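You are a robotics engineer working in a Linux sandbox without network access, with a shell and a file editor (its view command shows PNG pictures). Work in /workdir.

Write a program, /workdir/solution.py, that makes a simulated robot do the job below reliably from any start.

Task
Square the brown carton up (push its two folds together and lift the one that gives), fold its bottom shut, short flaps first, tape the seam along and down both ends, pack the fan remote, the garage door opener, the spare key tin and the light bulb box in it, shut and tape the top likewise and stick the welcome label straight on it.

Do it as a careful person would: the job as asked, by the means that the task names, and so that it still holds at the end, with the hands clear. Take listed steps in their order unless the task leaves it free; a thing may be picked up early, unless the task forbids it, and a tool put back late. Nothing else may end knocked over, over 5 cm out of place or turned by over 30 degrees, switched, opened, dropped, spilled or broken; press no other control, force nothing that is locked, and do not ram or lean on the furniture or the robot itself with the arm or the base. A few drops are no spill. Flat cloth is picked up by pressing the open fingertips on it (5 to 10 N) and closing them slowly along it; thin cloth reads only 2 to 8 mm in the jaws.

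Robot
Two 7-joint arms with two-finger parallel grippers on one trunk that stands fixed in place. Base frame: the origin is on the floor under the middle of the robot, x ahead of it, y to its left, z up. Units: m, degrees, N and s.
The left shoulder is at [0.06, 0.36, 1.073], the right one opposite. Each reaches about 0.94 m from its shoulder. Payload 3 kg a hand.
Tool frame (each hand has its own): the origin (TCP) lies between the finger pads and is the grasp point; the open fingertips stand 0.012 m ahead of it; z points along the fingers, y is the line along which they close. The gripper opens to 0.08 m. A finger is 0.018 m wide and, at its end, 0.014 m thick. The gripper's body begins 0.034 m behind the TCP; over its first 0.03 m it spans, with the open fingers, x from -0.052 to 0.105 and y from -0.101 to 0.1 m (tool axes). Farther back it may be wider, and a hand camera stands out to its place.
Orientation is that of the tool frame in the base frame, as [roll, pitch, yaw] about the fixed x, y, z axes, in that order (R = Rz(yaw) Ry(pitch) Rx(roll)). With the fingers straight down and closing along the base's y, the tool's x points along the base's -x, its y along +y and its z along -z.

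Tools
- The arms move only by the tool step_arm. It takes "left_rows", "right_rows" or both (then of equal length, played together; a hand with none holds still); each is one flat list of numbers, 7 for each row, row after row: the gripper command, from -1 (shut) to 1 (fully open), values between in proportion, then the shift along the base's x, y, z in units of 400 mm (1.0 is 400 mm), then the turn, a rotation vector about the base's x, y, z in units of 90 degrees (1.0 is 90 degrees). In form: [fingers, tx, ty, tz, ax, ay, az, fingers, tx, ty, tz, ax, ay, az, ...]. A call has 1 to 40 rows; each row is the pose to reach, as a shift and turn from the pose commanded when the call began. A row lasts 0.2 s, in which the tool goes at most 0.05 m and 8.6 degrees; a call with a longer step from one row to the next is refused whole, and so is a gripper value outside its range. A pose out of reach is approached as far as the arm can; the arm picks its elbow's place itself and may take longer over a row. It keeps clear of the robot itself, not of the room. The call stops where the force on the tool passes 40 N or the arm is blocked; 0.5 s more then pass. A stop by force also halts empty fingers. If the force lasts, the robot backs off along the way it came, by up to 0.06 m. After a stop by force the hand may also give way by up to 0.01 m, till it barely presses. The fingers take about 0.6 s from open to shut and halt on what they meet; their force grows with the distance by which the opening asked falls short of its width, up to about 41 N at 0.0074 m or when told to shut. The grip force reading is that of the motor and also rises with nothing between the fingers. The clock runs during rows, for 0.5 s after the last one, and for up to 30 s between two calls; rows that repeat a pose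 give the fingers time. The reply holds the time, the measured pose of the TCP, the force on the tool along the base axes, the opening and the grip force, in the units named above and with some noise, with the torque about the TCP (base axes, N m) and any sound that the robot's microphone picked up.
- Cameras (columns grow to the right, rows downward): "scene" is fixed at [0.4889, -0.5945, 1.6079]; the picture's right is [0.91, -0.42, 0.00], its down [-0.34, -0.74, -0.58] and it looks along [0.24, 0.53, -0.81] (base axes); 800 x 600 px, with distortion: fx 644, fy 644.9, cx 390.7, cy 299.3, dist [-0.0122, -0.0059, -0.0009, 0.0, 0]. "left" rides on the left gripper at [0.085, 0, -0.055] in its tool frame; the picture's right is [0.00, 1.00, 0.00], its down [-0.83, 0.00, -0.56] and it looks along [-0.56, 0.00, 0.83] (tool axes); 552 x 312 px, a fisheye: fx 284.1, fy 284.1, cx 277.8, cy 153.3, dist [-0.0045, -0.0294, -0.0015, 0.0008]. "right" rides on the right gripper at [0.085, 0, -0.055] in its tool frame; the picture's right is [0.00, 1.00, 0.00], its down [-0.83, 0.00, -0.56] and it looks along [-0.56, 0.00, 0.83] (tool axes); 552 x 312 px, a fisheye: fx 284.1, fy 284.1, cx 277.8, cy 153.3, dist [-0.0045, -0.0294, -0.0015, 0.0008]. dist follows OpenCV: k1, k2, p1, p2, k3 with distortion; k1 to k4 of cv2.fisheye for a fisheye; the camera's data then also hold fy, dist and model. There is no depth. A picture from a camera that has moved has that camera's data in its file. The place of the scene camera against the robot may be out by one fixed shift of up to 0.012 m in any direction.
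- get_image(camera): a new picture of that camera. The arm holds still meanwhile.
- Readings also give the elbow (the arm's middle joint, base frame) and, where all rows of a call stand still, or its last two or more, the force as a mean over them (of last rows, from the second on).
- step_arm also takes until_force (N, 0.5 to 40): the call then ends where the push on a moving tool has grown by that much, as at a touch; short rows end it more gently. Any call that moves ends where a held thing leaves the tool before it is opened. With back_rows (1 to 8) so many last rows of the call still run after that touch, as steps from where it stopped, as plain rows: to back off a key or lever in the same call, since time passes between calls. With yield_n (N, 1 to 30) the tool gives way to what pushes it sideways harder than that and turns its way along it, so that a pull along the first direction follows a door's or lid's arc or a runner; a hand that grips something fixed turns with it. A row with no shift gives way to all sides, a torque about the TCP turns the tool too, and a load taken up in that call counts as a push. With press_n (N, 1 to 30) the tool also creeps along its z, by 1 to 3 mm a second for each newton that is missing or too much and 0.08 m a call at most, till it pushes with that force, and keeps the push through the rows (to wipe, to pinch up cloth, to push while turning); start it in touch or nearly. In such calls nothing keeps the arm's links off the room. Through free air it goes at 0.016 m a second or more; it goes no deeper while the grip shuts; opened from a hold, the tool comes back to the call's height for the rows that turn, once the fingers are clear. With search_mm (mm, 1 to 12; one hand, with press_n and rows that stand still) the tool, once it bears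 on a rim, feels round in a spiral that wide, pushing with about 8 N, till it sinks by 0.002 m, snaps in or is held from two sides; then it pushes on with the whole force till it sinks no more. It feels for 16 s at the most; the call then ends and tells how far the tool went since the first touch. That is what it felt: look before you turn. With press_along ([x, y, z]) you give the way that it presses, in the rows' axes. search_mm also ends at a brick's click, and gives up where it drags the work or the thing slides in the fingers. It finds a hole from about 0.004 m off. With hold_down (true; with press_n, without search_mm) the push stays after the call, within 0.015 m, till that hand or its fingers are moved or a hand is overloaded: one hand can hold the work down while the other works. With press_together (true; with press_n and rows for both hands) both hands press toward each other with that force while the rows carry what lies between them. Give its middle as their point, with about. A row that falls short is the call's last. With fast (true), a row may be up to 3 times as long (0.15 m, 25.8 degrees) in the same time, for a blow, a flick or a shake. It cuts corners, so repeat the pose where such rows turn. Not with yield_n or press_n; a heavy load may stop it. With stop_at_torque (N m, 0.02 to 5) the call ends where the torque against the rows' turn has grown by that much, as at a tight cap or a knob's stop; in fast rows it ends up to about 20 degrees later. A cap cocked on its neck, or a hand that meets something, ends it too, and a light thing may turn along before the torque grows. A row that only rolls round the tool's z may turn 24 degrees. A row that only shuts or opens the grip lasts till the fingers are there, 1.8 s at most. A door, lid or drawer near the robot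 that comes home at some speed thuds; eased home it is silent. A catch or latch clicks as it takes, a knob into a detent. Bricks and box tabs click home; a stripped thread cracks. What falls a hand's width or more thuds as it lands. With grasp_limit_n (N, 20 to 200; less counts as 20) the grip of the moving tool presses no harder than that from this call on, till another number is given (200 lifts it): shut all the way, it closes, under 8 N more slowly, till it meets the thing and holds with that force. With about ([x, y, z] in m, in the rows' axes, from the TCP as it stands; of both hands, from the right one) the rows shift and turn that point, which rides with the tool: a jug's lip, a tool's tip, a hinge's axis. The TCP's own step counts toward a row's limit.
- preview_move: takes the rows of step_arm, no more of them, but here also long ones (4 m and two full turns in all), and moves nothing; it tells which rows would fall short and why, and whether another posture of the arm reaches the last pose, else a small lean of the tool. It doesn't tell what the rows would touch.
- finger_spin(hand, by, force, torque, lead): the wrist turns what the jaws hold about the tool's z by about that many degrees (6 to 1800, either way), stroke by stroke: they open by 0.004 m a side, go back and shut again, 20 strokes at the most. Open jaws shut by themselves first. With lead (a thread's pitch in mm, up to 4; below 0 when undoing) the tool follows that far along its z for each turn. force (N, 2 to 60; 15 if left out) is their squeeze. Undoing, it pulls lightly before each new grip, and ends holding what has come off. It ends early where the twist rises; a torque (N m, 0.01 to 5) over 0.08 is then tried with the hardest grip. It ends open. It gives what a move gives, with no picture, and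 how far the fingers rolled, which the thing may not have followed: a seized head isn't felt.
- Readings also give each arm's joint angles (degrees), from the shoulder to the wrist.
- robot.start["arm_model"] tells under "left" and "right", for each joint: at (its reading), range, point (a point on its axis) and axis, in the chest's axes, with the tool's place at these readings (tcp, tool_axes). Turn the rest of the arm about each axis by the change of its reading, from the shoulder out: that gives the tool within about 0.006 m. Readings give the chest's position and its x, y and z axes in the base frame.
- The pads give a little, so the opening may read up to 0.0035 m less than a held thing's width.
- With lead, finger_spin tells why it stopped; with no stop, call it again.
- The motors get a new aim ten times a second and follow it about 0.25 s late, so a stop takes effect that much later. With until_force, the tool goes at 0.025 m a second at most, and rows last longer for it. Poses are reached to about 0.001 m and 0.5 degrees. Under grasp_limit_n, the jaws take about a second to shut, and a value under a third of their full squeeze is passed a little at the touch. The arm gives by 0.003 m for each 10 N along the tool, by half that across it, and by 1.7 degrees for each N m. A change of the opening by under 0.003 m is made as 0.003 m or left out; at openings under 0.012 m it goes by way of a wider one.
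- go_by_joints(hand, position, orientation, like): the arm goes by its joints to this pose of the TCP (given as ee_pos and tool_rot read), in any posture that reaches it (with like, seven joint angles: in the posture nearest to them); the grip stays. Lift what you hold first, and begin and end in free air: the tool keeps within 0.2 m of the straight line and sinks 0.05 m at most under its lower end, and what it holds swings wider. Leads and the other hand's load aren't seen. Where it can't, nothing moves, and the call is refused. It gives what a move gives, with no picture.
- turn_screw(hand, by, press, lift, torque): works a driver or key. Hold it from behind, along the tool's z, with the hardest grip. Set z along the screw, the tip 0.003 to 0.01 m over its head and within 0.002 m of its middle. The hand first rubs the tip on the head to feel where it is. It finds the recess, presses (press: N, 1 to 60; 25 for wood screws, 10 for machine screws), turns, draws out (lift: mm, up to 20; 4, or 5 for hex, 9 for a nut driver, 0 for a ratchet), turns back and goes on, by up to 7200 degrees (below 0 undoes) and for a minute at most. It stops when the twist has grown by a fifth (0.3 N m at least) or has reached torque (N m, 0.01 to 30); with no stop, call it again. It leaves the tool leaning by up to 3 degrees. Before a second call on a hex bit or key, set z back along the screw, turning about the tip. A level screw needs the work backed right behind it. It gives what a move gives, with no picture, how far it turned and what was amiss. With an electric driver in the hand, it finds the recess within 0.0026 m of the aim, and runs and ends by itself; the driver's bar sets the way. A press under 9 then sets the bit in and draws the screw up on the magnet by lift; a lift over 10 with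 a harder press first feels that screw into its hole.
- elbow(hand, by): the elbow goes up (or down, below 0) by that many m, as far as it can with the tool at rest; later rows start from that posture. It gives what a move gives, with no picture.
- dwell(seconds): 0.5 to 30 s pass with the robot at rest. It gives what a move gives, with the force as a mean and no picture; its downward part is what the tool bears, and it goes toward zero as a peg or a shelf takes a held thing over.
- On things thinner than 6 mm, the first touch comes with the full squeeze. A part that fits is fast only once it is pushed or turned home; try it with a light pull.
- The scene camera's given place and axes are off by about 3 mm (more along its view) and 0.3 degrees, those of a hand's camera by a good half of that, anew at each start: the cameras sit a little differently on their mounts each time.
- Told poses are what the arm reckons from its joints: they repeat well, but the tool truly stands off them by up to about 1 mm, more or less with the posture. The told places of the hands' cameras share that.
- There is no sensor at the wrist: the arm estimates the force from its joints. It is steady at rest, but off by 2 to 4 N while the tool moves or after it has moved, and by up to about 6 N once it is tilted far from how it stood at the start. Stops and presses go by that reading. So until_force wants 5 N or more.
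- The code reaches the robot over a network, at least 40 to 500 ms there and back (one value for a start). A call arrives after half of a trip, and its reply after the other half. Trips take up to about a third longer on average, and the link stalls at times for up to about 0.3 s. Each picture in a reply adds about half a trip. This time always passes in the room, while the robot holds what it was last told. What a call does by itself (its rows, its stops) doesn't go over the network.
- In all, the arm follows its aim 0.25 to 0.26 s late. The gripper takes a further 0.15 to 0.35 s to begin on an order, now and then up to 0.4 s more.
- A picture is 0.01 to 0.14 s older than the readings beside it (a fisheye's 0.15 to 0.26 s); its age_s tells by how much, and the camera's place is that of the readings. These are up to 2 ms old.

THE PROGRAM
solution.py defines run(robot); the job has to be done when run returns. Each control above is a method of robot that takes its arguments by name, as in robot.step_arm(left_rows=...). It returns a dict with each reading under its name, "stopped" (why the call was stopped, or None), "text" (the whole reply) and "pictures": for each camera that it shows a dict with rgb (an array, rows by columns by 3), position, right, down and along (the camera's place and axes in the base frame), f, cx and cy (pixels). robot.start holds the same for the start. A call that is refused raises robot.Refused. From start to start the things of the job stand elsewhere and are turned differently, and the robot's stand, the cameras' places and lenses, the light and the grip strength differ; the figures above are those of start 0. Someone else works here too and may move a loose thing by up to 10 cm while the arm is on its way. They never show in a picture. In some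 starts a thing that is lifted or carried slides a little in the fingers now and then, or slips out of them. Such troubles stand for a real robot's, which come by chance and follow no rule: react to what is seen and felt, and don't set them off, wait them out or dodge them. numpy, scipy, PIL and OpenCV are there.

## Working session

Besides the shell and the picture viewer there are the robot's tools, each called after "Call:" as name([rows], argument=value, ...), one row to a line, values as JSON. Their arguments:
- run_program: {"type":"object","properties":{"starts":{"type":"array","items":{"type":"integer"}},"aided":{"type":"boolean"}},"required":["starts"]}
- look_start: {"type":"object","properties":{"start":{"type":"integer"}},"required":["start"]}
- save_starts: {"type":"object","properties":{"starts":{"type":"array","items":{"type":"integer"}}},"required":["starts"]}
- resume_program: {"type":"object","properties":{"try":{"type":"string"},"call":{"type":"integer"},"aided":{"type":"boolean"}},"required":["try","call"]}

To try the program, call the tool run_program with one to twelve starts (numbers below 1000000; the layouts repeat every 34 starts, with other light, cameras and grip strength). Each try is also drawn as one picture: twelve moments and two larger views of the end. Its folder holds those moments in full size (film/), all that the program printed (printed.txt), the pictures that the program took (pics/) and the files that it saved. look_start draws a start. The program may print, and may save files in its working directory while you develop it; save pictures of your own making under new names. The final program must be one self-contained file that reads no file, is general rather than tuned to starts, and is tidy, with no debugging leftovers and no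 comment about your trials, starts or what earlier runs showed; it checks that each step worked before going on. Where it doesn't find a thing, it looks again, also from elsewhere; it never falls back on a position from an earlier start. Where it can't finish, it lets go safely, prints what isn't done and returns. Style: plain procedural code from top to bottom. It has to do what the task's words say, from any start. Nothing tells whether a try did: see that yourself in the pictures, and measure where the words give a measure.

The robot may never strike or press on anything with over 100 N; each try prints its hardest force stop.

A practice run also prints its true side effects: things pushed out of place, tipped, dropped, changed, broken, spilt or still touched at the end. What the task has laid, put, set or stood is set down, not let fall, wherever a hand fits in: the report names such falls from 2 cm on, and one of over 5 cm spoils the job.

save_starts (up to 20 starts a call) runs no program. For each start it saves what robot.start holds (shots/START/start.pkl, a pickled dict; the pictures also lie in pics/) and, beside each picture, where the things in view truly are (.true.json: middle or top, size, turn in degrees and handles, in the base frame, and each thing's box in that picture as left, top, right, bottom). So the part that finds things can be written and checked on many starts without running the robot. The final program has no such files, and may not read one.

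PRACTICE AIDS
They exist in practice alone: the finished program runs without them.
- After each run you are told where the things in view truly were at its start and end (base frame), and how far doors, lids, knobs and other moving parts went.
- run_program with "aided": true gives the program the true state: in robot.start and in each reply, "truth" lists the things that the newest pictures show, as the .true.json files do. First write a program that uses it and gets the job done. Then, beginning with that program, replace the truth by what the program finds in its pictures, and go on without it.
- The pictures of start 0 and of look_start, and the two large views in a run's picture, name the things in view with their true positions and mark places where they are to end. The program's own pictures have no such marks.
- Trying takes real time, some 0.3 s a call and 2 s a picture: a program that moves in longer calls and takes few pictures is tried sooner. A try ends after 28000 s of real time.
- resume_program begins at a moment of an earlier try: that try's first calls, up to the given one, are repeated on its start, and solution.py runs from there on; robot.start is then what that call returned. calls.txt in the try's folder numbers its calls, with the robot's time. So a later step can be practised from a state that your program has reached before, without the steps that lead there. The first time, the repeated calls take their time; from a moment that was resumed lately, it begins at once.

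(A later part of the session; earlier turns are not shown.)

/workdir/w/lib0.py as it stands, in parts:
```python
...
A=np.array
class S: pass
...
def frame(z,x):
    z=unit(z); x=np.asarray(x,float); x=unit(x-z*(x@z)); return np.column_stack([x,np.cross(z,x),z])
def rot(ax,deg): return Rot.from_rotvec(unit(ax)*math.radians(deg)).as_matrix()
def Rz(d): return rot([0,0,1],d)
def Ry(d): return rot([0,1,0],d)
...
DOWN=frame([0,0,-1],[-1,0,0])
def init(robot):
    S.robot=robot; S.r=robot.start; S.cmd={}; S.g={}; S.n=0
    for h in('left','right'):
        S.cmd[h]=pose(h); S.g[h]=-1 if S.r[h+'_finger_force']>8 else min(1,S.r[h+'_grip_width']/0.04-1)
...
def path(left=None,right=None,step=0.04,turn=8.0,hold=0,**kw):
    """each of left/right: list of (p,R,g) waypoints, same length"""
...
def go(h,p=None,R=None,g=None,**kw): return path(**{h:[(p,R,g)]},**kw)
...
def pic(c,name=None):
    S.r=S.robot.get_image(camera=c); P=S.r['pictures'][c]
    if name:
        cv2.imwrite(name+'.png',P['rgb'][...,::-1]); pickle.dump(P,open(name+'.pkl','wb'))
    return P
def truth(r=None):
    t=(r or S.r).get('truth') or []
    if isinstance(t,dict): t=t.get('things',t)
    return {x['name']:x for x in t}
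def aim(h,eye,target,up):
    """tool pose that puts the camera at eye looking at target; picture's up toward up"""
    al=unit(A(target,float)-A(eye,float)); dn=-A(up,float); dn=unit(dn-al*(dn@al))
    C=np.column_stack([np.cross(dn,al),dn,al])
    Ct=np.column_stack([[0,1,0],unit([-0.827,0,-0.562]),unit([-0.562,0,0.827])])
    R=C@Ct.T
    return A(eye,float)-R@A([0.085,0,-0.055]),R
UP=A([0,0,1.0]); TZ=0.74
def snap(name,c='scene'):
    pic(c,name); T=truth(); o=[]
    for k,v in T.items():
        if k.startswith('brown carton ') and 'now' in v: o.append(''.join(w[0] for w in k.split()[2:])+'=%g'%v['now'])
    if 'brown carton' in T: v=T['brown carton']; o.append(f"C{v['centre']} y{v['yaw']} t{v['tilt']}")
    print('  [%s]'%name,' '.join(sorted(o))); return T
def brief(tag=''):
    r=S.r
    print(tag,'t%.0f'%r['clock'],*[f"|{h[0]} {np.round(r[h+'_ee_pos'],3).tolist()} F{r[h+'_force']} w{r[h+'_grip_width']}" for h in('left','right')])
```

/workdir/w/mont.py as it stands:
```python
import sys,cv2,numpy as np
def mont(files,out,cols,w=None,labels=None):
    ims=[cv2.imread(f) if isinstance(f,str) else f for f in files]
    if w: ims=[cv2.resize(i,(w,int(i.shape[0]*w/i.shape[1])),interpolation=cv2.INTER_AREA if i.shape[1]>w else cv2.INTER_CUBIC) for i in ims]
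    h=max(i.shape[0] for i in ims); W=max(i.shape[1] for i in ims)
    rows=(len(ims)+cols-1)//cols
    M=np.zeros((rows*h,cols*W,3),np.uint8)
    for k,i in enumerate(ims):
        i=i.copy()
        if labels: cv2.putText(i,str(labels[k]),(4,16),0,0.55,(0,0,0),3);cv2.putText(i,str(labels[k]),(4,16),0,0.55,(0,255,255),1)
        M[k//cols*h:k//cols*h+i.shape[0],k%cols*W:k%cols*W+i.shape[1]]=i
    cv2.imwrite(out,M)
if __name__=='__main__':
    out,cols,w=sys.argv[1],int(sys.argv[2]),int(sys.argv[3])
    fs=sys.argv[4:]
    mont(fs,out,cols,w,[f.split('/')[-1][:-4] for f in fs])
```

Call:
resume_program(try="runs/011_start19", call=73, aided=true)

```text
start 19: the program ran to its end; ended at 102 s after 8 calls; force stops 0; side effects: ho gun is still touched; picture: runs/012_start19/film.png
truly, at the start (base frame, m): brown carton middle [0.634, -0.133, 0.742], turned -83.0 degrees; fan remote middle [0.723, 0.176, 0.75], turned -26.0 degrees; brown carton inside top [0.59, -0.139, 0.823], turned -83.0 degrees; garage door opener middle [0.478, 0.138, 0.75], turned 42.0 degrees; spare key tin middle [0.593, 0.082, 0.752], turned 43.0 degrees; light bulb box middle [0.679, 0.067, 0.759], turned -82.0 degrees; welcome label middle [0.821, 0.051, 0.815], turned -100.0 degrees; globe bulb middle [0.53, 0.438, 0.772], turned -90.0 degrees; brown carton back bottom flap middle [0.564, -0.304, 0.751], turned to 0.0 degrees (shut 90.0, open 0.0); brown carton back wall middle [0.654, -0.292, 0.751], turned to 178.0 degrees (shut 90.0, open 0.0); brown carton right bottom flap middle [0.571, -0.333, 0.745], turned to -0.0 degrees (shut 90.0, open 0.0); brown carton right wall middle [0.658, -0.322, 0.745], turned to 2.0 degrees (shut 90.0, open 0.0);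 finial nut middle [0.53, 0.482, 0.774], turned -90.0 degrees; brown carton back top flap middle [0.745, -0.28, 0.751], turned to 0.0 degrees (shut 90.0, open 0.0); center post middle [0.53, 0.525, 0.791], turned -90.0 degrees; brown carton right top flap middle [0.745, -0.311, 0.745], turned to -0.0 degrees (shut 90.0, open 0.0)
truly, at the end (base frame, m): red tape gun middle [0.626, -0.449, 0.936], turned 1.0 degrees; brown carton back bottom flap middle [0.551, -0.182, 0.904], turned to 0.0 degrees (shut 90.0, open 0.0); brown carton back wall middle [0.642, -0.173, 0.904], turned to 98.2 degrees (shut 90.0, open 0.0); brown carton right bottom flap middle [0.565, -0.282, 0.822], turned to -0.0 degrees (shut 90.0, open 0.0); brown carton right wall middle [0.652, -0.273, 0.823], turned to 81.8 degrees (shut 90.0, open 0.0); brown carton back top flap middle [0.733, -0.164, 0.904], turned to 0.0 degrees (shut 90.0, open 0.0); brown carton right top flap middle [0.739, -0.264, 0.822], turned to -0.0 degrees (shut 90.0, open 0.0); brown carton front bottom flap middle [0.549, -0.159, 0.742], turned to 0.1 degrees (shut 90.0, open 0.0); carton leaflet middle [0.992, -0.344, 0.873], turned -94.0 degrees
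truly, parts that move: brown carton back bottom flap turns from 90 (shut) to 0 (open) degrees: 0 at the start, 0 to 0 on the way, 0 at the end; brown carton back wall turns from 90 (shut) to 0 (open) degrees: 178 at the start, 98.2 to 178 on the way, 98.2 at the end; brown carton right bottom flap turns from 90 (shut) to 0 (open) degrees: -0 at the start, -0 to -0 on the way, -0 at the end; brown carton right wall turns from 90 (shut) to 0 (open) degrees: 2 at the start, 2 to 81.8 on the way, 81.8 at the end; brown carton back top flap turns from 90 (shut) to 0 (open) degrees: 0 at the start, 0 to 0 on the way, 0 at the end; brown carton right top flap turns from 90 (shut) to 0 (open) degrees: -0 at the start, -0 to -0 on the way, -0 at the end; brown carton left bottom flap turns from 90 (shut) to 0 (open) degrees: 0 at the start, 0 to 0 on the way, 0 at the end; brown carton left wall turns from 90 (shut) to 0 (open) degrees: 81.8 at the start, 81.8 to 81.8 on the way, 81.8 at the end
 t93 |l [0.528, -0.217, 1.015] F[-2.2, -4.7, 1.8] w0.04 |r [0.722, -0.449, 0.937] F[-2.0, 2.8, 6.7] w0.0218
[-0.35, -0.04, -0.21]
 t94 |l [0.528, -0.217, 1.015] F[-2.3, -4.7, 1.8] w0.04 |r [0.692, -0.449, 0.937] F[1.1, 0.1, 5.4] w0.0218
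[-0.02, -0.55, -0.14] 0
 t96 |l [0.528, -0.217, 1.015] F[-2.3, -4.8, 1.6] w0.04 |r [0.663, -0.449, 0.937] F[1.3, 2.6, 6.9] w0.0218
[-0.05, -0.43, 0.02] 0
 t98 |l [0.528, -0.217, 1.015] F[-2.2, -4.8, 1.7] w0.04 |r [0.633, -0.449, 0.937] F[1.0, 1.4, 5.3] w0.0218
[0.1, -0.37, -0.06] 0
 t100 |l [0.528, -0.217, 1.015] F[-2.4, -4.9, 1.6] w0.04 |r [0.602, -0.449, 0.937] F[0.0, 0.5, 8.0] w0.0218
[-0.07, -0.47, -0.19] 0
 t102 |l [0.528, -0.217, 1.015] F[-2.4, -4.8, 1.5] w0.04 |r [0.602, -0.45, 0.973] F[-2.4, -0.8, -5.0] w0.0218
taken
```

```bash
cd /workdir; R=runs/012_start19; python3 w/mont.py w/t.png 2 600 $R/l2.png $R/l3.png; tail -c 300 $R/printed.txt
```

```text
937] F[1.0, 1.4, 5.3] w0.0218
[0.1, -0.37, -0.06] 0
 t100 |l [0.528, -0.217, 1.015] F[-2.4, -4.9, 1.6] w0.04 |r [0.602, -0.449, 0.937] F[0.0, 0.5, 8.0] w0.0218
[-0.07, -0.47, -0.19] 0
 t102 |l [0.528, -0.217, 1.015] F[-2.4, -4.8, 1.5] w0.04 |r [0.602, -0.45, 0.973] F[-2.4, -0.8, -5.0] w0.0218
taken
```

View /workdir/w/t.png

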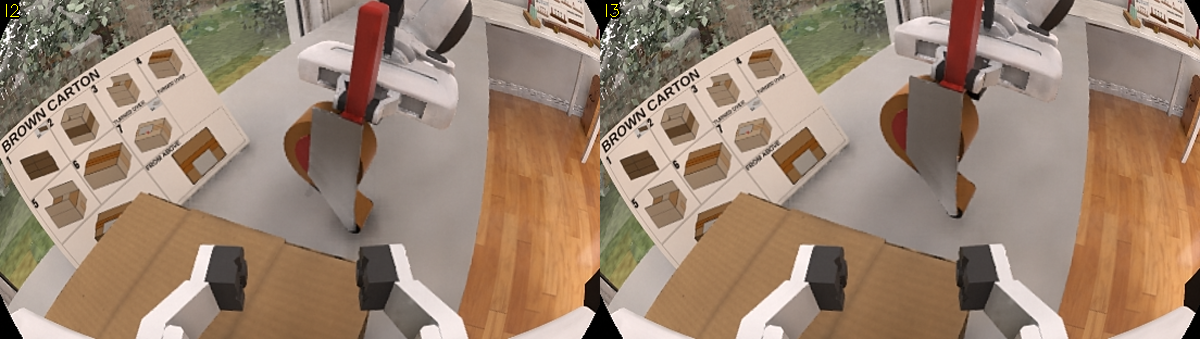

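```bash
cd /workdir; cat > w/e1.py <<'E'
ROLLER=A([-0.1825,-0.0335,0])
def gunpose(c,z,ang):
    R=frame(z,UP)@Rz(-ang)
    return A(c)-R@ROLLER,R
def extra():
    return [l for l in S.r['text'].split('\n') if not l.startswith(('left','right','chest','clock'))]
def run(robot):
    init(robot)
    c=A([0.691,-0.54,0.769]); G=Rz(-2)
    p=c+G@[-0.04,-0.0175,0]; R=G@DOWN
    path(right=[(p+UP*0.2,R,0.4),(p+UP*0.04,R,0.4)]); go('right',p,step=0.01); go('right',g=-1,hold=4); brief()
    go('right',p+UP*0.2,step=0.02)
    z=A([0,1.0,0])
    p1,R1=gunpose([0.76,-0.30,0.80],z,10)
    go('right',p1,R1,step=0.02,turn=6)
    pl,Rl=aim('left',[0.68,-0.10,0.90],[0.68,-0.30,0.78],[0,0,1])
    go('left',pl+UP*0.1,Rl);go('left',pl,Rl); brief()
    go('right',p1-UP*0.025,step=0.02);
    p=p1-UP*0.0395
    go('right',p,step=0.002,hold=3); brief(); pic('left','l1'); print(extra())
    for k in range(4):
        go('right',p+[-0.03*(k+1),0,0],step=0.005); brief(); print(S.r['right_moment'],extra())
    pic('left','l2'); print(truth().keys())
    p=S.cmd['right'][0]
    go('right',p+[0,0,0.03],step=0.005); brief(); print(extra()); pic('left','l3')
E
cat w/lib0.py w/e1.py > solution.py
```

```text
(no output)
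```

Call:
run_program(starts=[19], aided=true)

```text
start 19: the program ran to its end; ended at 32 s after 17 calls; force stops 0; side effects: ho gun is still touched; ho bulb is still touched; picture: runs/013_start19/film.png
truly, at the start (base frame, m): brown carton middle [0.634, -0.133, 0.742], turned -83.0 degrees; fan remote middle [0.723, 0.176, 0.75], turned -26.0 degrees; brown carton inside top [0.59, -0.139, 0.823], turned -83.0 degrees; garage door opener middle [0.478, 0.138, 0.75], turned 42.0 degrees; spare key tin middle [0.593, 0.082, 0.752], turned 43.0 degrees; light bulb box middle [0.679, 0.067, 0.759], turned -82.0 degrees; welcome label middle [0.821, 0.051, 0.815], turned -100.0 degrees; globe bulb middle [0.53, 0.438, 0.772], turned -90.0 degrees; brown carton back bottom flap middle [0.564, -0.304, 0.751], turned to 0.0 degrees (shut 90.0, open 0.0); brown carton back wall middle [0.654, -0.292, 0.751], turned to 178.0 degrees (shut 90.0, open 0.0); brown carton right bottom flap middle [0.571, -0.333, 0.745], turned to -0.0 degrees (shut 90.0, open 0.0); brown carton right wall middle [0.658, -0.322, 0.745], turned to 2.0 degrees (shut 90.0, open 0.0); finial nut middle [0.53, 0.482, 0.774], turned -90.0 degrees; brown carton back top flap middle [0.745, -0.28, 0.751], turned to 0.0 degrees (shut 90.0, open 0.0); center post middle [0.53, 0.525, 0.791], turned -90.0 degrees; brown carton right top flap middle [0.745, -0.311, 0.745], turned to -0.0 degrees (shut 90.0, open 0.0)
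truly, at the end (base frame, m): brown carton inside top [0.59, -0.139, 0.823], turned -83.0 degrees; garage door opener middle [0.478, 0.138, 0.75], turned 42.0 degrees; spare key tin middle [0.593, 0.082, 0.752], turned 43.0 degrees; welcome label middle [0.821, 0.051, 0.815], turned -100.0 degrees; red tape gun middle [0.665, -0.3, 0.938], turned 0.0 degrees; brown carton front top flap middle [0.724, -0.122, 0.742], turned to -0.0 degrees (shut 90.0, open 0.0); brown carton left top flap middle [0.717, -0.092, 0.748], turned to 0.0 degrees (shut 90.0, open 0.0); brown carton left wall middle [0.63, -0.103, 0.748], turned to 2.0 degrees (shut 90.0, open 0.0); brown carton back wall middle [0.654, -0.292, 0.751], turned to 178.0 degrees (shut 90.0, open 0.0); brown carton back top flap middle [0.745, -0.28, 0.751], turned to 0.4 degrees (shut 90.0, open 0.0); brown carton front bottom flap middle [0.543, -0.145, 0.742], turned to -0.0 degrees (shut 90.0, open 0.0); brown carton left bottom flap middle [0.543, -0.115, 0.748], turned to 0.0 degrees (shut 90.0, open 0.0); brown carton right top flap middle [0.745, -0.311, 0.745], turned to 0.0 degrees (shut 90.0, open 0.0); brown carton right wall middle [0.658, -0.322, 0.745], turned to 2.0 degrees (shut 90.0, open 0.0); brown carton back bottom flap middle [0.564, -0.304, 0.751], turned to 0.0 degrees (shut 90.0, open 0.0); brown carton right bottom flap middle [0.571, -0.333, 0.745], turned to 0.0 degrees (shut 90.0, open 0.0)
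truly, parts that move: brown carton back bottom flap turns from 90 (shut) to 0 (open) degrees: 0 at the start, 0 to 0 on the way, 0 at the end; brown carton back wall turns from 90 (shut) to 0 (open) degrees: 178 at the start, 178 to 178 on the way, 178 at the end; brown carton right bottom flap turns from 90 (shut) to 0 (open) degrees: -0 at the start, -0 to -0 on the way, 0 at the end; brown carton right wall turns from 90 (shut) to 0 (open) degrees: 2 at the start, 2 to 2 on the way, 2 at the end; brown carton back top flap turns from 90 (shut) to 0 (open) degrees: 0 at the start, 0 to 0.4 on the way, 0.4 at the end; brown carton right top flap turns from 90 (shut) to 0 (open) degrees: -0 at the start, -0 to -0 on the way, 0 at the end; brown carton front top flap turns from 90 (shut) to 0 (open) degrees: 0 at the start, 0 to 0 on the way, -0 at the end; brown carton left wall turns from 90 (shut) to 0 (open) degrees: 2 at the start, 2 to 2 on the way, 2 at the end
 t6 |l [0.553, 0.28, 1.022] F[-1.1, 0.1, -0.9] w0.0799 |r [0.65, -0.556, 0.769] F[-2.2, 0.0, 0.5] w0.0218
   stopped: stopped in row 3 (left hand): the arm was blocked (hand on something outside); the commanded pose is now the measured one
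 t19 |l [0.681, -0.161, 0.834] F[0.3, -2.6, 3.6] w0.0799 |r [0.761, -0.3, 0.986] F[-1.5, -1.1, -3.8] w0.0218
 t23 |l [0.681, -0.161, 0.834] F[0.3, -2.6, 3.7] w0.0799 |r [0.761, -0.301, 0.948] F[-2.6, -0.7, 5.3] w0.0218
['taken']
 t25 |l [0.681, -0.161, 0.834] F[0.2, -2.7, 3.7] w0.0799 |r [0.732, -0.3, 0.948] F[1.1, 0.0, 4.8] w0.0218
[0.11, -0.42, -0.02] ['the left wrist leant on something, up to 10 N', 'stops so far: 1']
 t27 |l [0.68, -0.161, 0.834] F[-0.1, -2.7, 4.1] w0.0799 |r [0.701, -0.3, 0.949] F[0.7, 0.7, 5.1] w0.0218
[0.01, -0.46, -0.1] ['the left wrist leant on something, up to 11 N', 'stops so far: 1']
 t28 |l [0.681, -0.161, 0.834] F[-0.1, -2.7, 4.0] w0.0799 |r [0.671, -0.3, 0.949] F[1.2, -1.4, 3.9] w0.0218
[0.14, -0.45, -0.07] ['the left wrist leant on something, up to 11 N', 'stops so far: 1']
 t30 |l [0.68, -0.161, 0.834] F[-0.1, -2.6, 3.9] w0.0799 |r [0.642, -0.3, 0.949] F[0.5, 1.1, 5.1] w0.0218
[0.1, -0.43, -0.03] ['the left wrist leant on something, up to 11 N', 'stops so far: 1']
dict_keys(['fan remote', 'brown carton inside', 'garage door opener', 'spare key tin', 'light bulb box', 'welcome label', 'red tape gun', 'brown carton front top flap', 'brown carton left top flap', 'brown carton left wall', 'brown carton back wall', 'brown carton back top flap', 'brown carton front bottom flap', 'brown carton left bottom flap', 'brown carton right top flap', 'brown carton right wall'])
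 t32 |l [0.681, -0.161, 0.834] F[-0.1, -2.7, 4.1] w0.0799 |r [0.641, -0.3, 0.976] F[-1.5, 0.9, -4.1] w0.0218
['the left wrist leant on something, up to 11 N', 'stops so far: 1']
```

```bash
cd /workdir; R=runs/013_start19; python3 w/mont.py w/t.png 3 600 $R/l1.png $R/l2.png $R/l3.png
```

```text
(no output)
```

View /workdir/w/t.png

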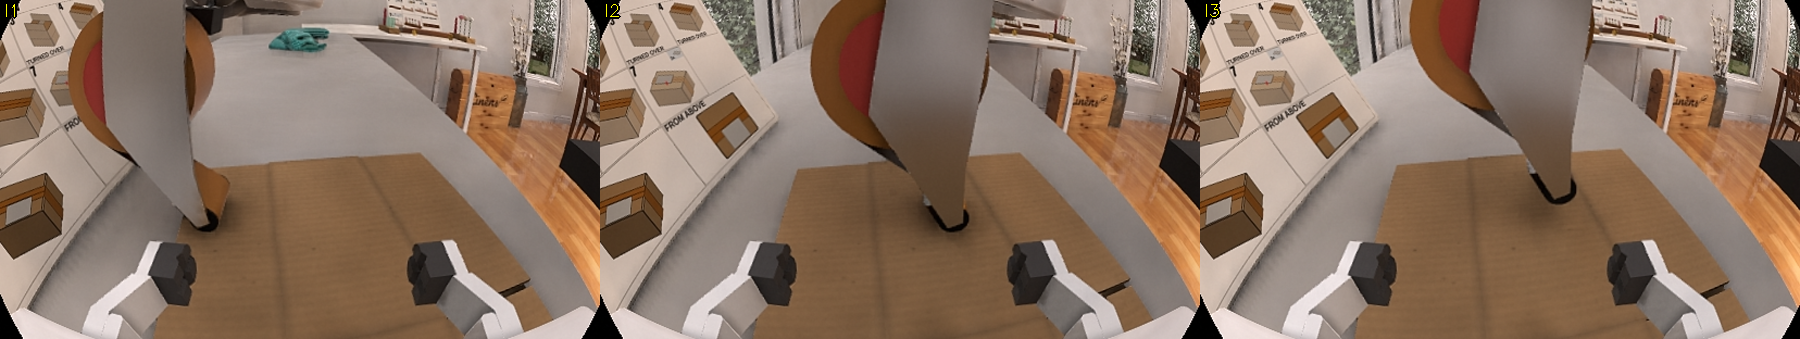

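```bash
cd /workdir; tail -1 runs/013_start19/calls.txt; python3 - <<'E'
s=open('w/e1.py').read()
i=s.index("    c=A([0.691")
s=s[:i]+'''    go('left',S.cmd['left'][0]+UP*0.04)
    z=A([0,1.0,0])
    for n,(ang,d) in enumerate(((10,0.009),(-25,0.003),(45,0.005),(65,0.008))):
        p1,R1=gunpose([0.73,-0.30,0.79],z,ang)
        go('right',p1,R1,step=0.02,turn=6)
        p=p1-UP*(0.0255+d)
        go('right',p,step=0.004,hold=6); brief()
        go('right',p+[-0.06,0,0],step=0.003); brief(); print(extra())
        go('right',p+[-0.06,0,0.03],step=0.005); pic('left',f'l{n}')
'''
open('w/e1.py','w').write(s)
E
cat w/lib0.py w/e1.py > solution.py
```

```text
17 32.3 s get_image
```

Call:
resume_program(try="runs/013_start19", call=17, aided=true)

```text
start 19: the program ran to its end; ended at 83 s after 21 calls; force stops 0; side effects: ho gun is still touched; picture: runs/014_start19/film.png
truly, at the start (base frame, m): brown carton middle [0.634, -0.133, 0.742], turned -83.0 degrees; fan remote middle [0.723, 0.176, 0.75], turned -26.0 degrees; brown carton inside top [0.59, -0.139, 0.823], turned -83.0 degrees; garage door opener middle [0.478, 0.138, 0.75], turned 42.0 degrees; spare key tin middle [0.593, 0.082, 0.752], turned 43.0 degrees; light bulb box middle [0.679, 0.067, 0.759], turned -82.0 degrees; welcome label middle [0.821, 0.051, 0.815], turned -100.0 degrees; globe bulb middle [0.53, 0.438, 0.772], turned -90.0 degrees; brown carton back bottom flap middle [0.564, -0.304, 0.751], turned to 0.0 degrees (shut 90.0, open 0.0); brown carton back wall middle [0.654, -0.292, 0.751], turned to 178.0 degrees (shut 90.0, open 0.0); brown carton right bottom flap middle [0.571, -0.333, 0.745], turned to -0.0 degrees (shut 90.0, open 0.0);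 brown carton right wall middle [0.658, -0.322, 0.745], turned to 2.0 degrees (shut 90.0, open 0.0); finial nut middle [0.53, 0.482, 0.774], turned -90.0 degrees; brown carton back top flap middle [0.745, -0.28, 0.751], turned to 0.0 degrees (shut 90.0, open 0.0); center post middle [0.53, 0.525, 0.791], turned -90.0 degrees; brown carton right top flap middle [0.745, -0.311, 0.745], turned to -0.0 degrees (shut 90.0, open 0.0)
truly, at the end (base frame, m): garage door opener middle [0.478, 0.138, 0.75], turned 42.0 degrees; spare key tin middle [0.593, 0.082, 0.752], turned 43.0 degrees; red tape gun middle [0.562, -0.3, 0.892], turned 0.0 degrees; brown carton front top flap middle [0.724, -0.121, 0.742], turned to 0.0 degrees (shut 90.0, open 0.0); brown carton left wall middle [0.63, -0.103, 0.748], turned to 2.0 degrees (shut 90.0, open 0.0); brown carton left top flap middle [0.717, -0.092, 0.748], turned to 0.0 degrees (shut 90.0, open 0.0); brown carton back bottom flap middle [0.564, -0.303, 0.751], turned to 0.0 degrees (shut 90.0, open 0.0); brown carton right bottom flap middle [0.571, -0.333, 0.745], turned to 0.0 degrees (shut 90.0, open 0.0); brown carton back wall middle [0.654, -0.292, 0.751], turned to 178.0 degrees (shut 90.0, open 0.0); brown carton back top flap middle [0.745, -0.28, 0.751], turned to 0.4 degrees (shut 90.0, open 0.0); brown carton front bottom flap middle [0.543, -0.145, 0.742], turned to -0.0 degrees (shut 90.0, open 0.0); brown carton left bottom flap middle [0.543, -0.115, 0.748], turned to 0.0 degrees (shut 90.0, open 0.0); carton leaflet middle [0.992, -0.344, 0.873], turned -94.0 degrees
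truly, parts that move: brown carton back bottom flap turns from 90 (shut) to 0 (open) degrees: 0 at the start, 0 to 0 on the way, 0 at the end; brown carton back wall turns from 90 (shut) to 0 (open) degrees: 178 at the start, 178 to 178 on the way, 178 at the end; brown carton right bottom flap turns from 90 (shut) to 0 (open) degrees: -0 at the start, -0 to -0 on the way, 0 at the end; brown carton right wall turns from 90 (shut) to 0 (open) degrees: 2 at the start, 2 to 2 on the way, 2 at the end; brown carton back top flap turns from 90 (shut) to 0 (open) degrees: 0 at the start, 0 to 0.4 on the way, 0.4 at the end; brown carton right top flap turns from 90 (shut) to 0 (open) degrees: -0 at the start, -0 to 0.1 on the way, 0 at the end; brown carton front top flap turns from 90 (shut) to 0 (open) degrees: 0 at the start, 0 to 0 on the way, 0 at the end; brown carton left wall turns from 90 (shut) to 0 (open) degrees: 2 at the start, 2 to 2 on the way, 2 at the end
 t38 |l [0.679, -0.16, 0.872] F[-1.7, -2.3, 1.8] w0.0799 |r [0.732, -0.301, 0.948] F[-2.0, 0.0, 15.4] w0.0218
 t43 |l [0.679, -0.16, 0.872] F[-1.7, -2.8, 1.2] w0.0799 |r [0.673, -0.3, 0.948] F[1.8, -0.2, 16.1] w0.0218
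['stops so far: 1']
 t51 |l [0.68, -0.161, 0.872] F[-2.2, -2.1, 2.6] w0.0799 |r [0.835, -0.3, 0.913] F[-2.9, 1.3, 2.4] w0.0218
 t56 |l [0.68, -0.161, 0.872] F[-1.5, -1.8, 2.9] w0.0799 |r [0.776, -0.3, 0.913] F[0.2, -1.4, 2.9] w0.0218
['stops so far: 1']
 t64 |l [0.68, -0.161, 0.872] F[-0.7, -1.7, 2.4] w0.0799 |r [0.624, -0.3, 0.913] F[-4.6, 0.2, 7.1] w0.0218
 t69 |l [0.68, -0.161, 0.872] F[-0.4, -2.5, 2.8] w0.0799 |r [0.564, -0.3, 0.914] F[-0.8, 0.8, 1.8] w0.0218
['stops so far: 1']
 t76 |l [0.68, -0.161, 0.872] F[-1.0, -3.2, 2.6] w0.0799 |r [0.578, -0.3, 0.866] F[-1.4, 1.0, 4.6] w0.0218
 t81 |l [0.68, -0.16, 0.872] F[-1.4, -3.1, 2.3] w0.0799 |r [0.518, -0.3, 0.865] F[-0.8, -0.6, 2.2] w0.0218
['stops so far: 1']
```

```bash
cd /workdir; R=runs/014_start19; python3 w/mont.py w/t.png 4 450 $R/l?.png
```

```text
(no output)
```

View /workdir/w/t.png

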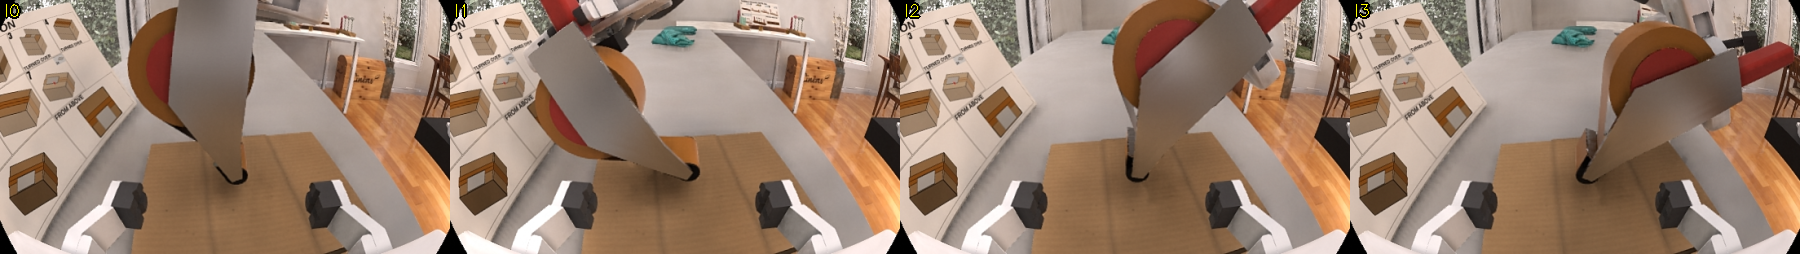

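```bash
cd /workdir
cat > w/e1.py <<'E'
def extra():
    return [l for l in S.r['text'].split('\n') if not l.startswith(('left','right','chest','clock','stops so','taken'))]
def run(robot):
    init(robot)
    yw=math.radians(-84); e=A([math.cos(yw),math.sin(yw),0]); a=np.cross(UP,e)
    th=math.radians(81.8)
    c=A([0.64,-0.15,0.7435])+0.08*(e*math.cos(th)+UP*math.sin(th))   # tube centre
    off=0.04*(e*math.cos(th)+UP*math.sin(th))-0.015*a
    def hands(C,roll,gap):
        Q=rot(-e,roll); o={}
        for h,s in(('left',-1),('right',1)):
            R=Q@rot(-e,-30)@frame(-s*e,UP)
            R=R@Ry(-10)
            tip=C+Q@off+s*e*(0.1145+gap)
            o[h]=(tip-R[:,2]*0.0135,R,0.0)
        return o
    def seq(L,**kw): return path(**{h:[o[h] for o in L] for h in('left','right')},**kw)
    print(hands(c,0,0))
    seq([hands(c+UP*0.15,0,0.05),hands(c,0,0.03)]); brief(); print(extra(),S.r['left_joint angles'],S.r['right_joint angles'])
    for g in(0.004,0,-0.003,-0.005):
        seq([hands(c,0,g)],step=0.006,hold=2); brief(g)
    snap('s0')
    C=A([0.60,-0.19,0.74+0.175])
    seq([hands(c+UP*0.04,0,g)],step=0.01); brief(); snap('s1')
    seq([hands(C,r,g) for r in np.linspace(10,90,9)],step=0.02,turn=5); brief(); print(extra(),S.r['left_joint angles'],S.r['right_joint angles']); T=snap('s2')
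    C[2]=0.74+0.131
    seq([hands(C,90,g)],step=0.006,hold=1); brief(); snap('s3')
    seq([hands(C,90,0.03)],step=0.006); seq([hands(C+UP*0.15,90,0.06)]); brief(); T=snap('s4'); print(T)
E
cat w/lib0.py w/e1.py > solution.py
```

```text
(no output)
```

Call:
resume_program(try="runs/009_start19", call=61, aided=true)

```text
start 19: the program ran to its end; ended at 90 s after 15 calls; force stops 0; side effects: none; picture: runs/015_start19/film.png
truly, at the start (base frame, m): brown carton middle [0.634, -0.133, 0.742], turned -83.0 degrees; fan remote middle [0.723, 0.176, 0.75], turned -26.0 degrees; brown carton inside top [0.59, -0.139, 0.823], turned -83.0 degrees; garage door opener middle [0.478, 0.138, 0.75], turned 42.0 degrees; spare key tin middle [0.593, 0.082, 0.752], turned 43.0 degrees; light bulb box middle [0.679, 0.067, 0.759], turned -82.0 degrees; welcome label middle [0.821, 0.051, 0.815], turned -100.0 degrees; globe bulb middle [0.53, 0.438, 0.772], turned -90.0 degrees; brown carton back bottom flap middle [0.564, -0.304, 0.751], turned to 0.0 degrees (shut 90.0, open 0.0); brown carton back wall middle [0.654, -0.292, 0.751], turned to 178.0 degrees (shut 90.0, open 0.0); brown carton right bottom flap middle [0.571, -0.333, 0.745], turned to -0.0 degrees (shut 90.0, open 0.0); brown carton right wall middle [0.658, -0.322, 0.745], turned to 2.0 degrees (shut 90.0, open 0.0); finial nut middle [0.53, 0.482, 0.774], turned -90.0 degrees; brown carton back top flap middle [0.745, -0.28, 0.751], turned to 0.0 degrees (shut 90.0, open 0.0); center post middle [0.53, 0.525, 0.791], turned -90.0 degrees; brown carton right top flap middle [0.745, -0.311, 0.745], turned to -0.0 degrees (shut 90.0, open 0.0)
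truly, at the end (base frame, m): brown carton middle [0.519, -0.205, 0.871], turned -84.0 degrees; fan remote middle [0.723, 0.176, 0.75], turned -26.0 degrees; brown carton inside top [0.6, -0.197, 0.916], turned -84.0 degrees; garage door opener middle [0.478, 0.138, 0.75], turned 42.0 degrees; spare key tin middle [0.593, 0.082, 0.752], turned 43.0 degrees; light bulb box middle [0.681, 0.067, 0.759], turned -80.0 degrees; welcome label middle [0.821, 0.051, 0.815], turned -100.0 degrees; brown carton right bottom flap middle [0.611, -0.307, 0.959], turned to -0.0 degrees (shut 90.0, open 0.0); brown carton left bottom flap middle [0.588, -0.084, 0.959], turned to 0.0 degrees (shut 90.0, open 0.0); brown carton right wall middle [0.611, -0.307, 0.871], turned to 90.8 degrees (shut 90.0, open 0.0); brown carton left wall middle [0.588, -0.084, 0.871], turned to 90.8 degrees (shut 90.0, open 0.0); brown carton back bottom flap middle [0.681, -0.186, 0.963], turned to 0.0 degrees (shut 90.0, open 0.0); brown carton front bottom flap middle [0.519, -0.205, 0.963], turned to 0.1 degrees (shut 90.0, open 0.0); brown carton back wall middle [0.681, -0.186, 0.871], turned to 89.2 degrees (shut 90.0, open 0.0); brown carton right top flap middle [0.611, -0.307, 0.784], turned to -0.0 degrees (shut 90.0, open 0.0); brown carton left top flap middle [0.588, -0.084, 0.784], turned to 0.0 degrees (shut 90.0, open 0.0)
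truly, parts that move: brown carton back bottom flap turns from 90 (shut) to 0 (open) degrees: 0 at the start, 0 to 0 on the way, 0 at the end; brown carton back wall turns from 90 (shut) to 0 (open) degrees: 178 at the start, 88.8 to 178 on the way, 89.2 at the end; brown carton right bottom flap turns from 90 (shut) to 0 (open) degrees: -0 at the start, -0 to -0 on the way, -0 at the end; brown carton right wall turns from 90 (shut) to 0 (open) degrees: 2 at the start, 2 to 91.2 on the way, 90.8 at the end; brown carton back top flap turns from 90 (shut) to 0 (open) degrees: 0 at the start, 0 to 0 on the way, 0 at the end; brown carton right top flap turns from 90 (shut) to 0 (open) degrees: -0 at the start, -0 to -0 on the way, -0 at the end; brown carton left wall turns from 90 (shut) to 0 (open) degrees: 81.8 at the start, 81.8 to 91.2 on the way, 90.8 at the end; brown carton left top flap turns from 90 (shut) to 0 (open) degrees: 0 at the start, 0 to 0 on the way, 0 at the end
lb box', 'centre': [0.681, 0.067, 0.759], 'size': [0.085, 0.038, 0.038], 'yaw': -80.0, 'tilt': 0, 'foot_top_z': [0.74, 0.778]}, 'welcome label': {'name': 'welcome label', 'centre': [0.821, 0.051, 0.815], 'size': [0.076, 0.114, 0.0], 'yaw': -100.0, 'tilt': 0, 'foot_top_z': [0.814, 0.816]}, 'brown carton right bottom flap': {'name': 'brown carton right bottom flap', 'centre': [0.611, -0.307, 0.959], 'handles': [[0.586, -0.31, 0.991]], 'moves': 'turns', 'axis': [-0.99, -0.12, 0.0], 'pivot': [0.611, -0.307, 0.918], 'now': -0.0, 'shut_open': [90.0, 0.0]}, 'brown carton left bottom flap': {'name': 'brown carton left bottom flap', 'centre': [0.588, -0.084, 0.959], 'handles': [[0.614, -0.081, 0.991]], 'moves': 'turns', 'axis': [0.99, 0.12, 0.0], 'pivot': [0.588, -0.084, 0.918], 'now': 0.0, 'shut_open':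 [90.0, 0.0]}, 'brown carton right wall': {'name': 'brown carton right wall', 'centre': [0.611, -0.307, 0.871], 'moves': 'turns', 'axis': [0.0, 0.0, 1.0], 'pivot': [0.532, -0.314, 0.871], 'now': 90.8, 'shut_open': [90.0, 0.0]}, 'brown carton left wall': {'name': 'brown carton left wall', 'centre': [0.588, -0.084, 0.871], 'moves': 'turns', 'axis': [0.0, 0.0, 1.0], 'pivot': [0.668, -0.077, 0.871], 'now': 90.8, 'shut_open': [90.0, 0.0]}, 'brown carton back bottom flap': {'name': 'brown carton back bottom flap', 'centre': [0.681, -0.186, 0.963], 'handles': [[0.685, -0.221, 0.995]], 'moves': 'turns', 'axis': [0.1, -0.99, 0.0], 'pivot': [0.681, -0.186, 0.922], 'now': 0.0, 'shut_open': [90.0, 0.0]}, 'brown carton front bottom flap': {'name': 'brown carton front bottom flap', 'centre': [0.519, -0.205, 0.963], 'handles': [[0.515, -0.17, 0.995]], 'moves': 'turns', 'axis': [-0.1, 0.99, 0.0], 'pivot': [0.519, -0.205, 0.922], 'now': 0.1, 'shut_open': [90.0, 0.0]}, 'brown carton back wall': {'name': 'brown carton back wall', 'centre': [0.681, -0.186, 0.871], 'moves': 'turns', 'axis': [0.0, 0.0, 1.0], 'pivot': [0.69, -0.296, 0.871], 'now': 89.2, 'shut_open': [90.0, 0.0]}, 'brown carton right top flap': {'name': 'brown carton right top flap', 'centre': [0.611, -0.307, 0.784], 'handles': [[0.611, -0.307, 0.752]], 'moves': 'turns', 'axis': [0.99, 0.12, 0.0], 'pivot': [0.611, -0.307, 0.825], 'now': -0.0, 'shut_open': [90.0, 0.0]}, 'brown carton left top flap': {'name': 'brown carton left top flap', 'centre': [0.588, -0.084, 0.784], 'handles': [[0.588, -0.084, 0.752]], 'moves': 'turns', 'axis': [-0.99, -0.12, 0.0], 'pivot': [0.588, -0.084, 0.825], 'now': 0.0, 'shut_open': [90.0, 0.0]}}
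```

```bash
cd /workdir; R=runs/015_start19; grep -v "^{" $R/printed.txt | grep -v "\[s" | cut -c1-170; python3 w/mont.py w/t.png 3 520 $R/s0.png $R/s2.png $R/s4.png; tail -1 $R/calls.txt
```

```text
       [-0.22416714, -0.0905243 , -0.97033728],
       [ 0.85286853, -0.5       , -0.15038373]]), 0.0), 'right': (array([ 0.63906373, -0.29580699,  0.86430333]), array([[-0.50785761,  0.86128123, -0.01659198],
       [ 0.12122669,  0.0905243 ,  0.98848846],
       [ 0.85286853,  0.5       , -0.15038373]]), 0.0)}
 t71 |l [0.609, -0.012, 0.864] F[-1.1, -0.5, 1.3] w0.04 |r [0.642, -0.324, 0.865] F[-0.4, -0.2, 1.5] w0.04
[] [4.9, 39.5, 18.4, 113.4, 109.3, 58.9, -8.1] [-16.6, 44.1, 0.2, 102.1, 70.8, 92.2, 1.4]
0.004 t74 |l [0.611, -0.037, 0.864] F[0.5, -2.6, 2.7] w0.04 |r [0.64, -0.3, 0.865] F[-1.8, -0.5, 0.0] w0.04
0 t75 |l [0.611, -0.041, 0.864] F[-1.6, 0.0, 3.0] w0.04 |r [0.64, -0.297, 0.865] F[0.5, -3.0, 1.0] w0.04
-0.003 t76 |l [0.612, -0.041, 0.865] F[-2.0, 4.7, 4.3] w0.0399 |r [0.64, -0.296, 0.865] F[1.0, -5.8, 2.1] w0.0402
-0.005 t77 |l [0.612, -0.042, 0.865] F[-4.0, 8.7, 5.2] w0.04 |r [0.64, -0.296, 0.865] F[2.4, -8.6, 2.2] w0.0403
 t79 |l [0.613, -0.042, 0.903] F[-2.0, 4.4, 0.3] w0.04 |r [0.64, -0.295, 0.904] F[-1.1, -4.9, -1.6] w0.04
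 t84 |l [0.629, -0.065, 0.93] F[-1.7, 7.2, 1.8] w0.04 |r [0.655, -0.317, 0.932] F[-1.6, -8.6, 2.9] w0.0399
[] [3.2, 42.2, 23.9, 101.4, 92.5, 62.1, 96.6] [-13.7, 46.2, -2.4, 88.9, 65.3, 107.8, 99.4]
 t86 |l [0.63, -0.065, 0.887] F[-0.8, 5.0, 3.7] w0.04 |r [0.656, -0.317, 0.888] F[-1.4, -6.5, 1.9] w0.04
 t90 |l [0.621, -0.005, 1.037] F[-2.6, -3.5, 2.3] w0.04 |r [0.662, -0.377, 1.037] F[-3.5, 1.6, -1.0] w0.04
76 89.6 s get_image
```

View /workdir/w/t.png

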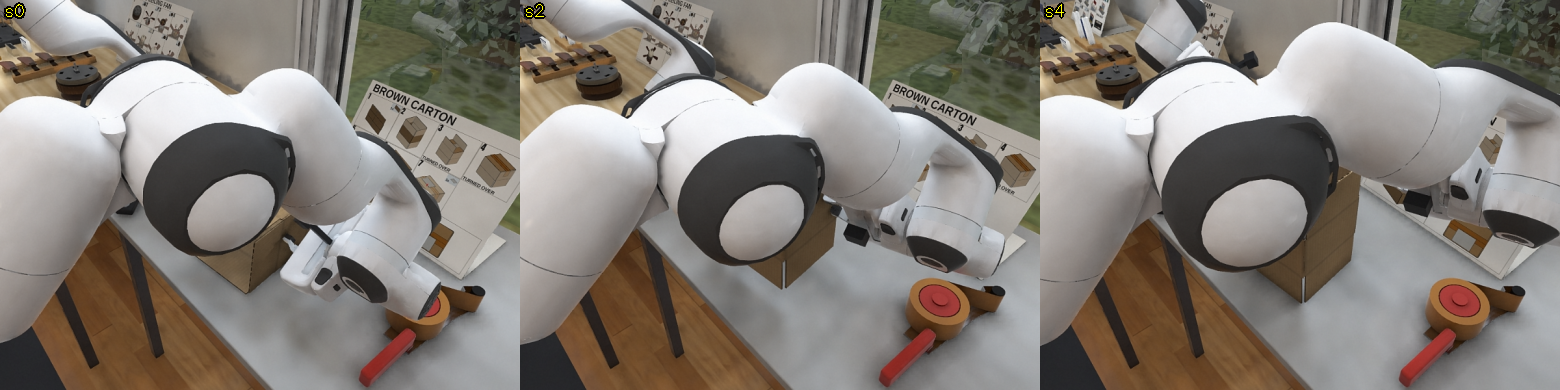

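```bash
cd /workdir; cat >> w/lib0.py <<'E'
def extra():
    return [l for l in S.r['text'].split('\n') if not l.startswith(('left','right','chest','clock','stops so','taken'))]
def rb(tag='',h='right'):
    r=S.r; print(tag,'t%.0f'%r['clock'],np.round(r[h+'_ee_pos'],3).tolist(),'F',r[h+'_force'],'w',r[h+'_grip_width'],*extra())
E
cat > w/e1.py <<'E'
def run(robot):
    init(robot)
    C0=A([0.600,-0.1955,0]); C1=A([0.555,-0.20,0])
    path(left=[([0.55,0.15,1.12],None,None),([0.45,0.25,1.12],DOWN,None)],right=[([0.62,-0.40,1.15],None,None),([0.52,-0.25,1.12],Rz(-84)@DOWN,None)])
    def hp(C,yaw,z): 
        Q=Rz(yaw); return C+Q@[0,-0.0815,0]+UP*z,Q@DOWN
    go('right',*hp(C0,-84,1.05),0.0); go('right',*hp(C0,-84,0.992),step=0.015); go('right',g=-1,hold=4); rb()
    path(right=[(*hp(C0+(C1-C0)*k,-84*(1-k),0.992),None) for k in np.linspace(0,1,15)[1:]],turn=6); rb()
    go('right',g=0,hold=3); go('right',*hp(C1,0,1.06)); rb()
    go('right',C1+[0,0,1.13],g=-1); snap('s0','right')
    for sg in(1,-1):
        s=A([sg,0,0.0]); H=C1-s*0.112+UP*0.918; side=A([0,-1.0,0])
        xdir=math.cos(math.radians(33))*side-math.sin(math.radians(33))*s
        R=rot(np.cross(s,UP),12)@frame(-UP,xdir)
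        def tip(u,v): return H+s*u+UP*v-side*0.012-R[:,2]*0.012,R,-1
        path(right=[tip(-0.03,0.14),tip(-0.03,0.065)]); rb('out')
        L=[tip(r*math.sin(math.radians(f))-0.017,r*math.cos(math.radians(f))+0.003) for f,r in zip(np.linspace(0,90,10),np.linspace(0.065,0.05,10))]
        path(right=L,step=0.01); rb(90); snap(f'a{sg}','right')
        for dz in(-0.01,-0.02,-0.028):
            path(right=[tip(0.042,dz)],step=0.004); rb(dz); snap(f'b{sg}','right')
        path(right=[tip(0.035,0.02),tip(0.03,0.15)],step=0.02); snap(f'c{sg}','right')
    snap('s1')
E
cat w/lib0.py w/e1.py > solution.py
```

```text
(no output)
```

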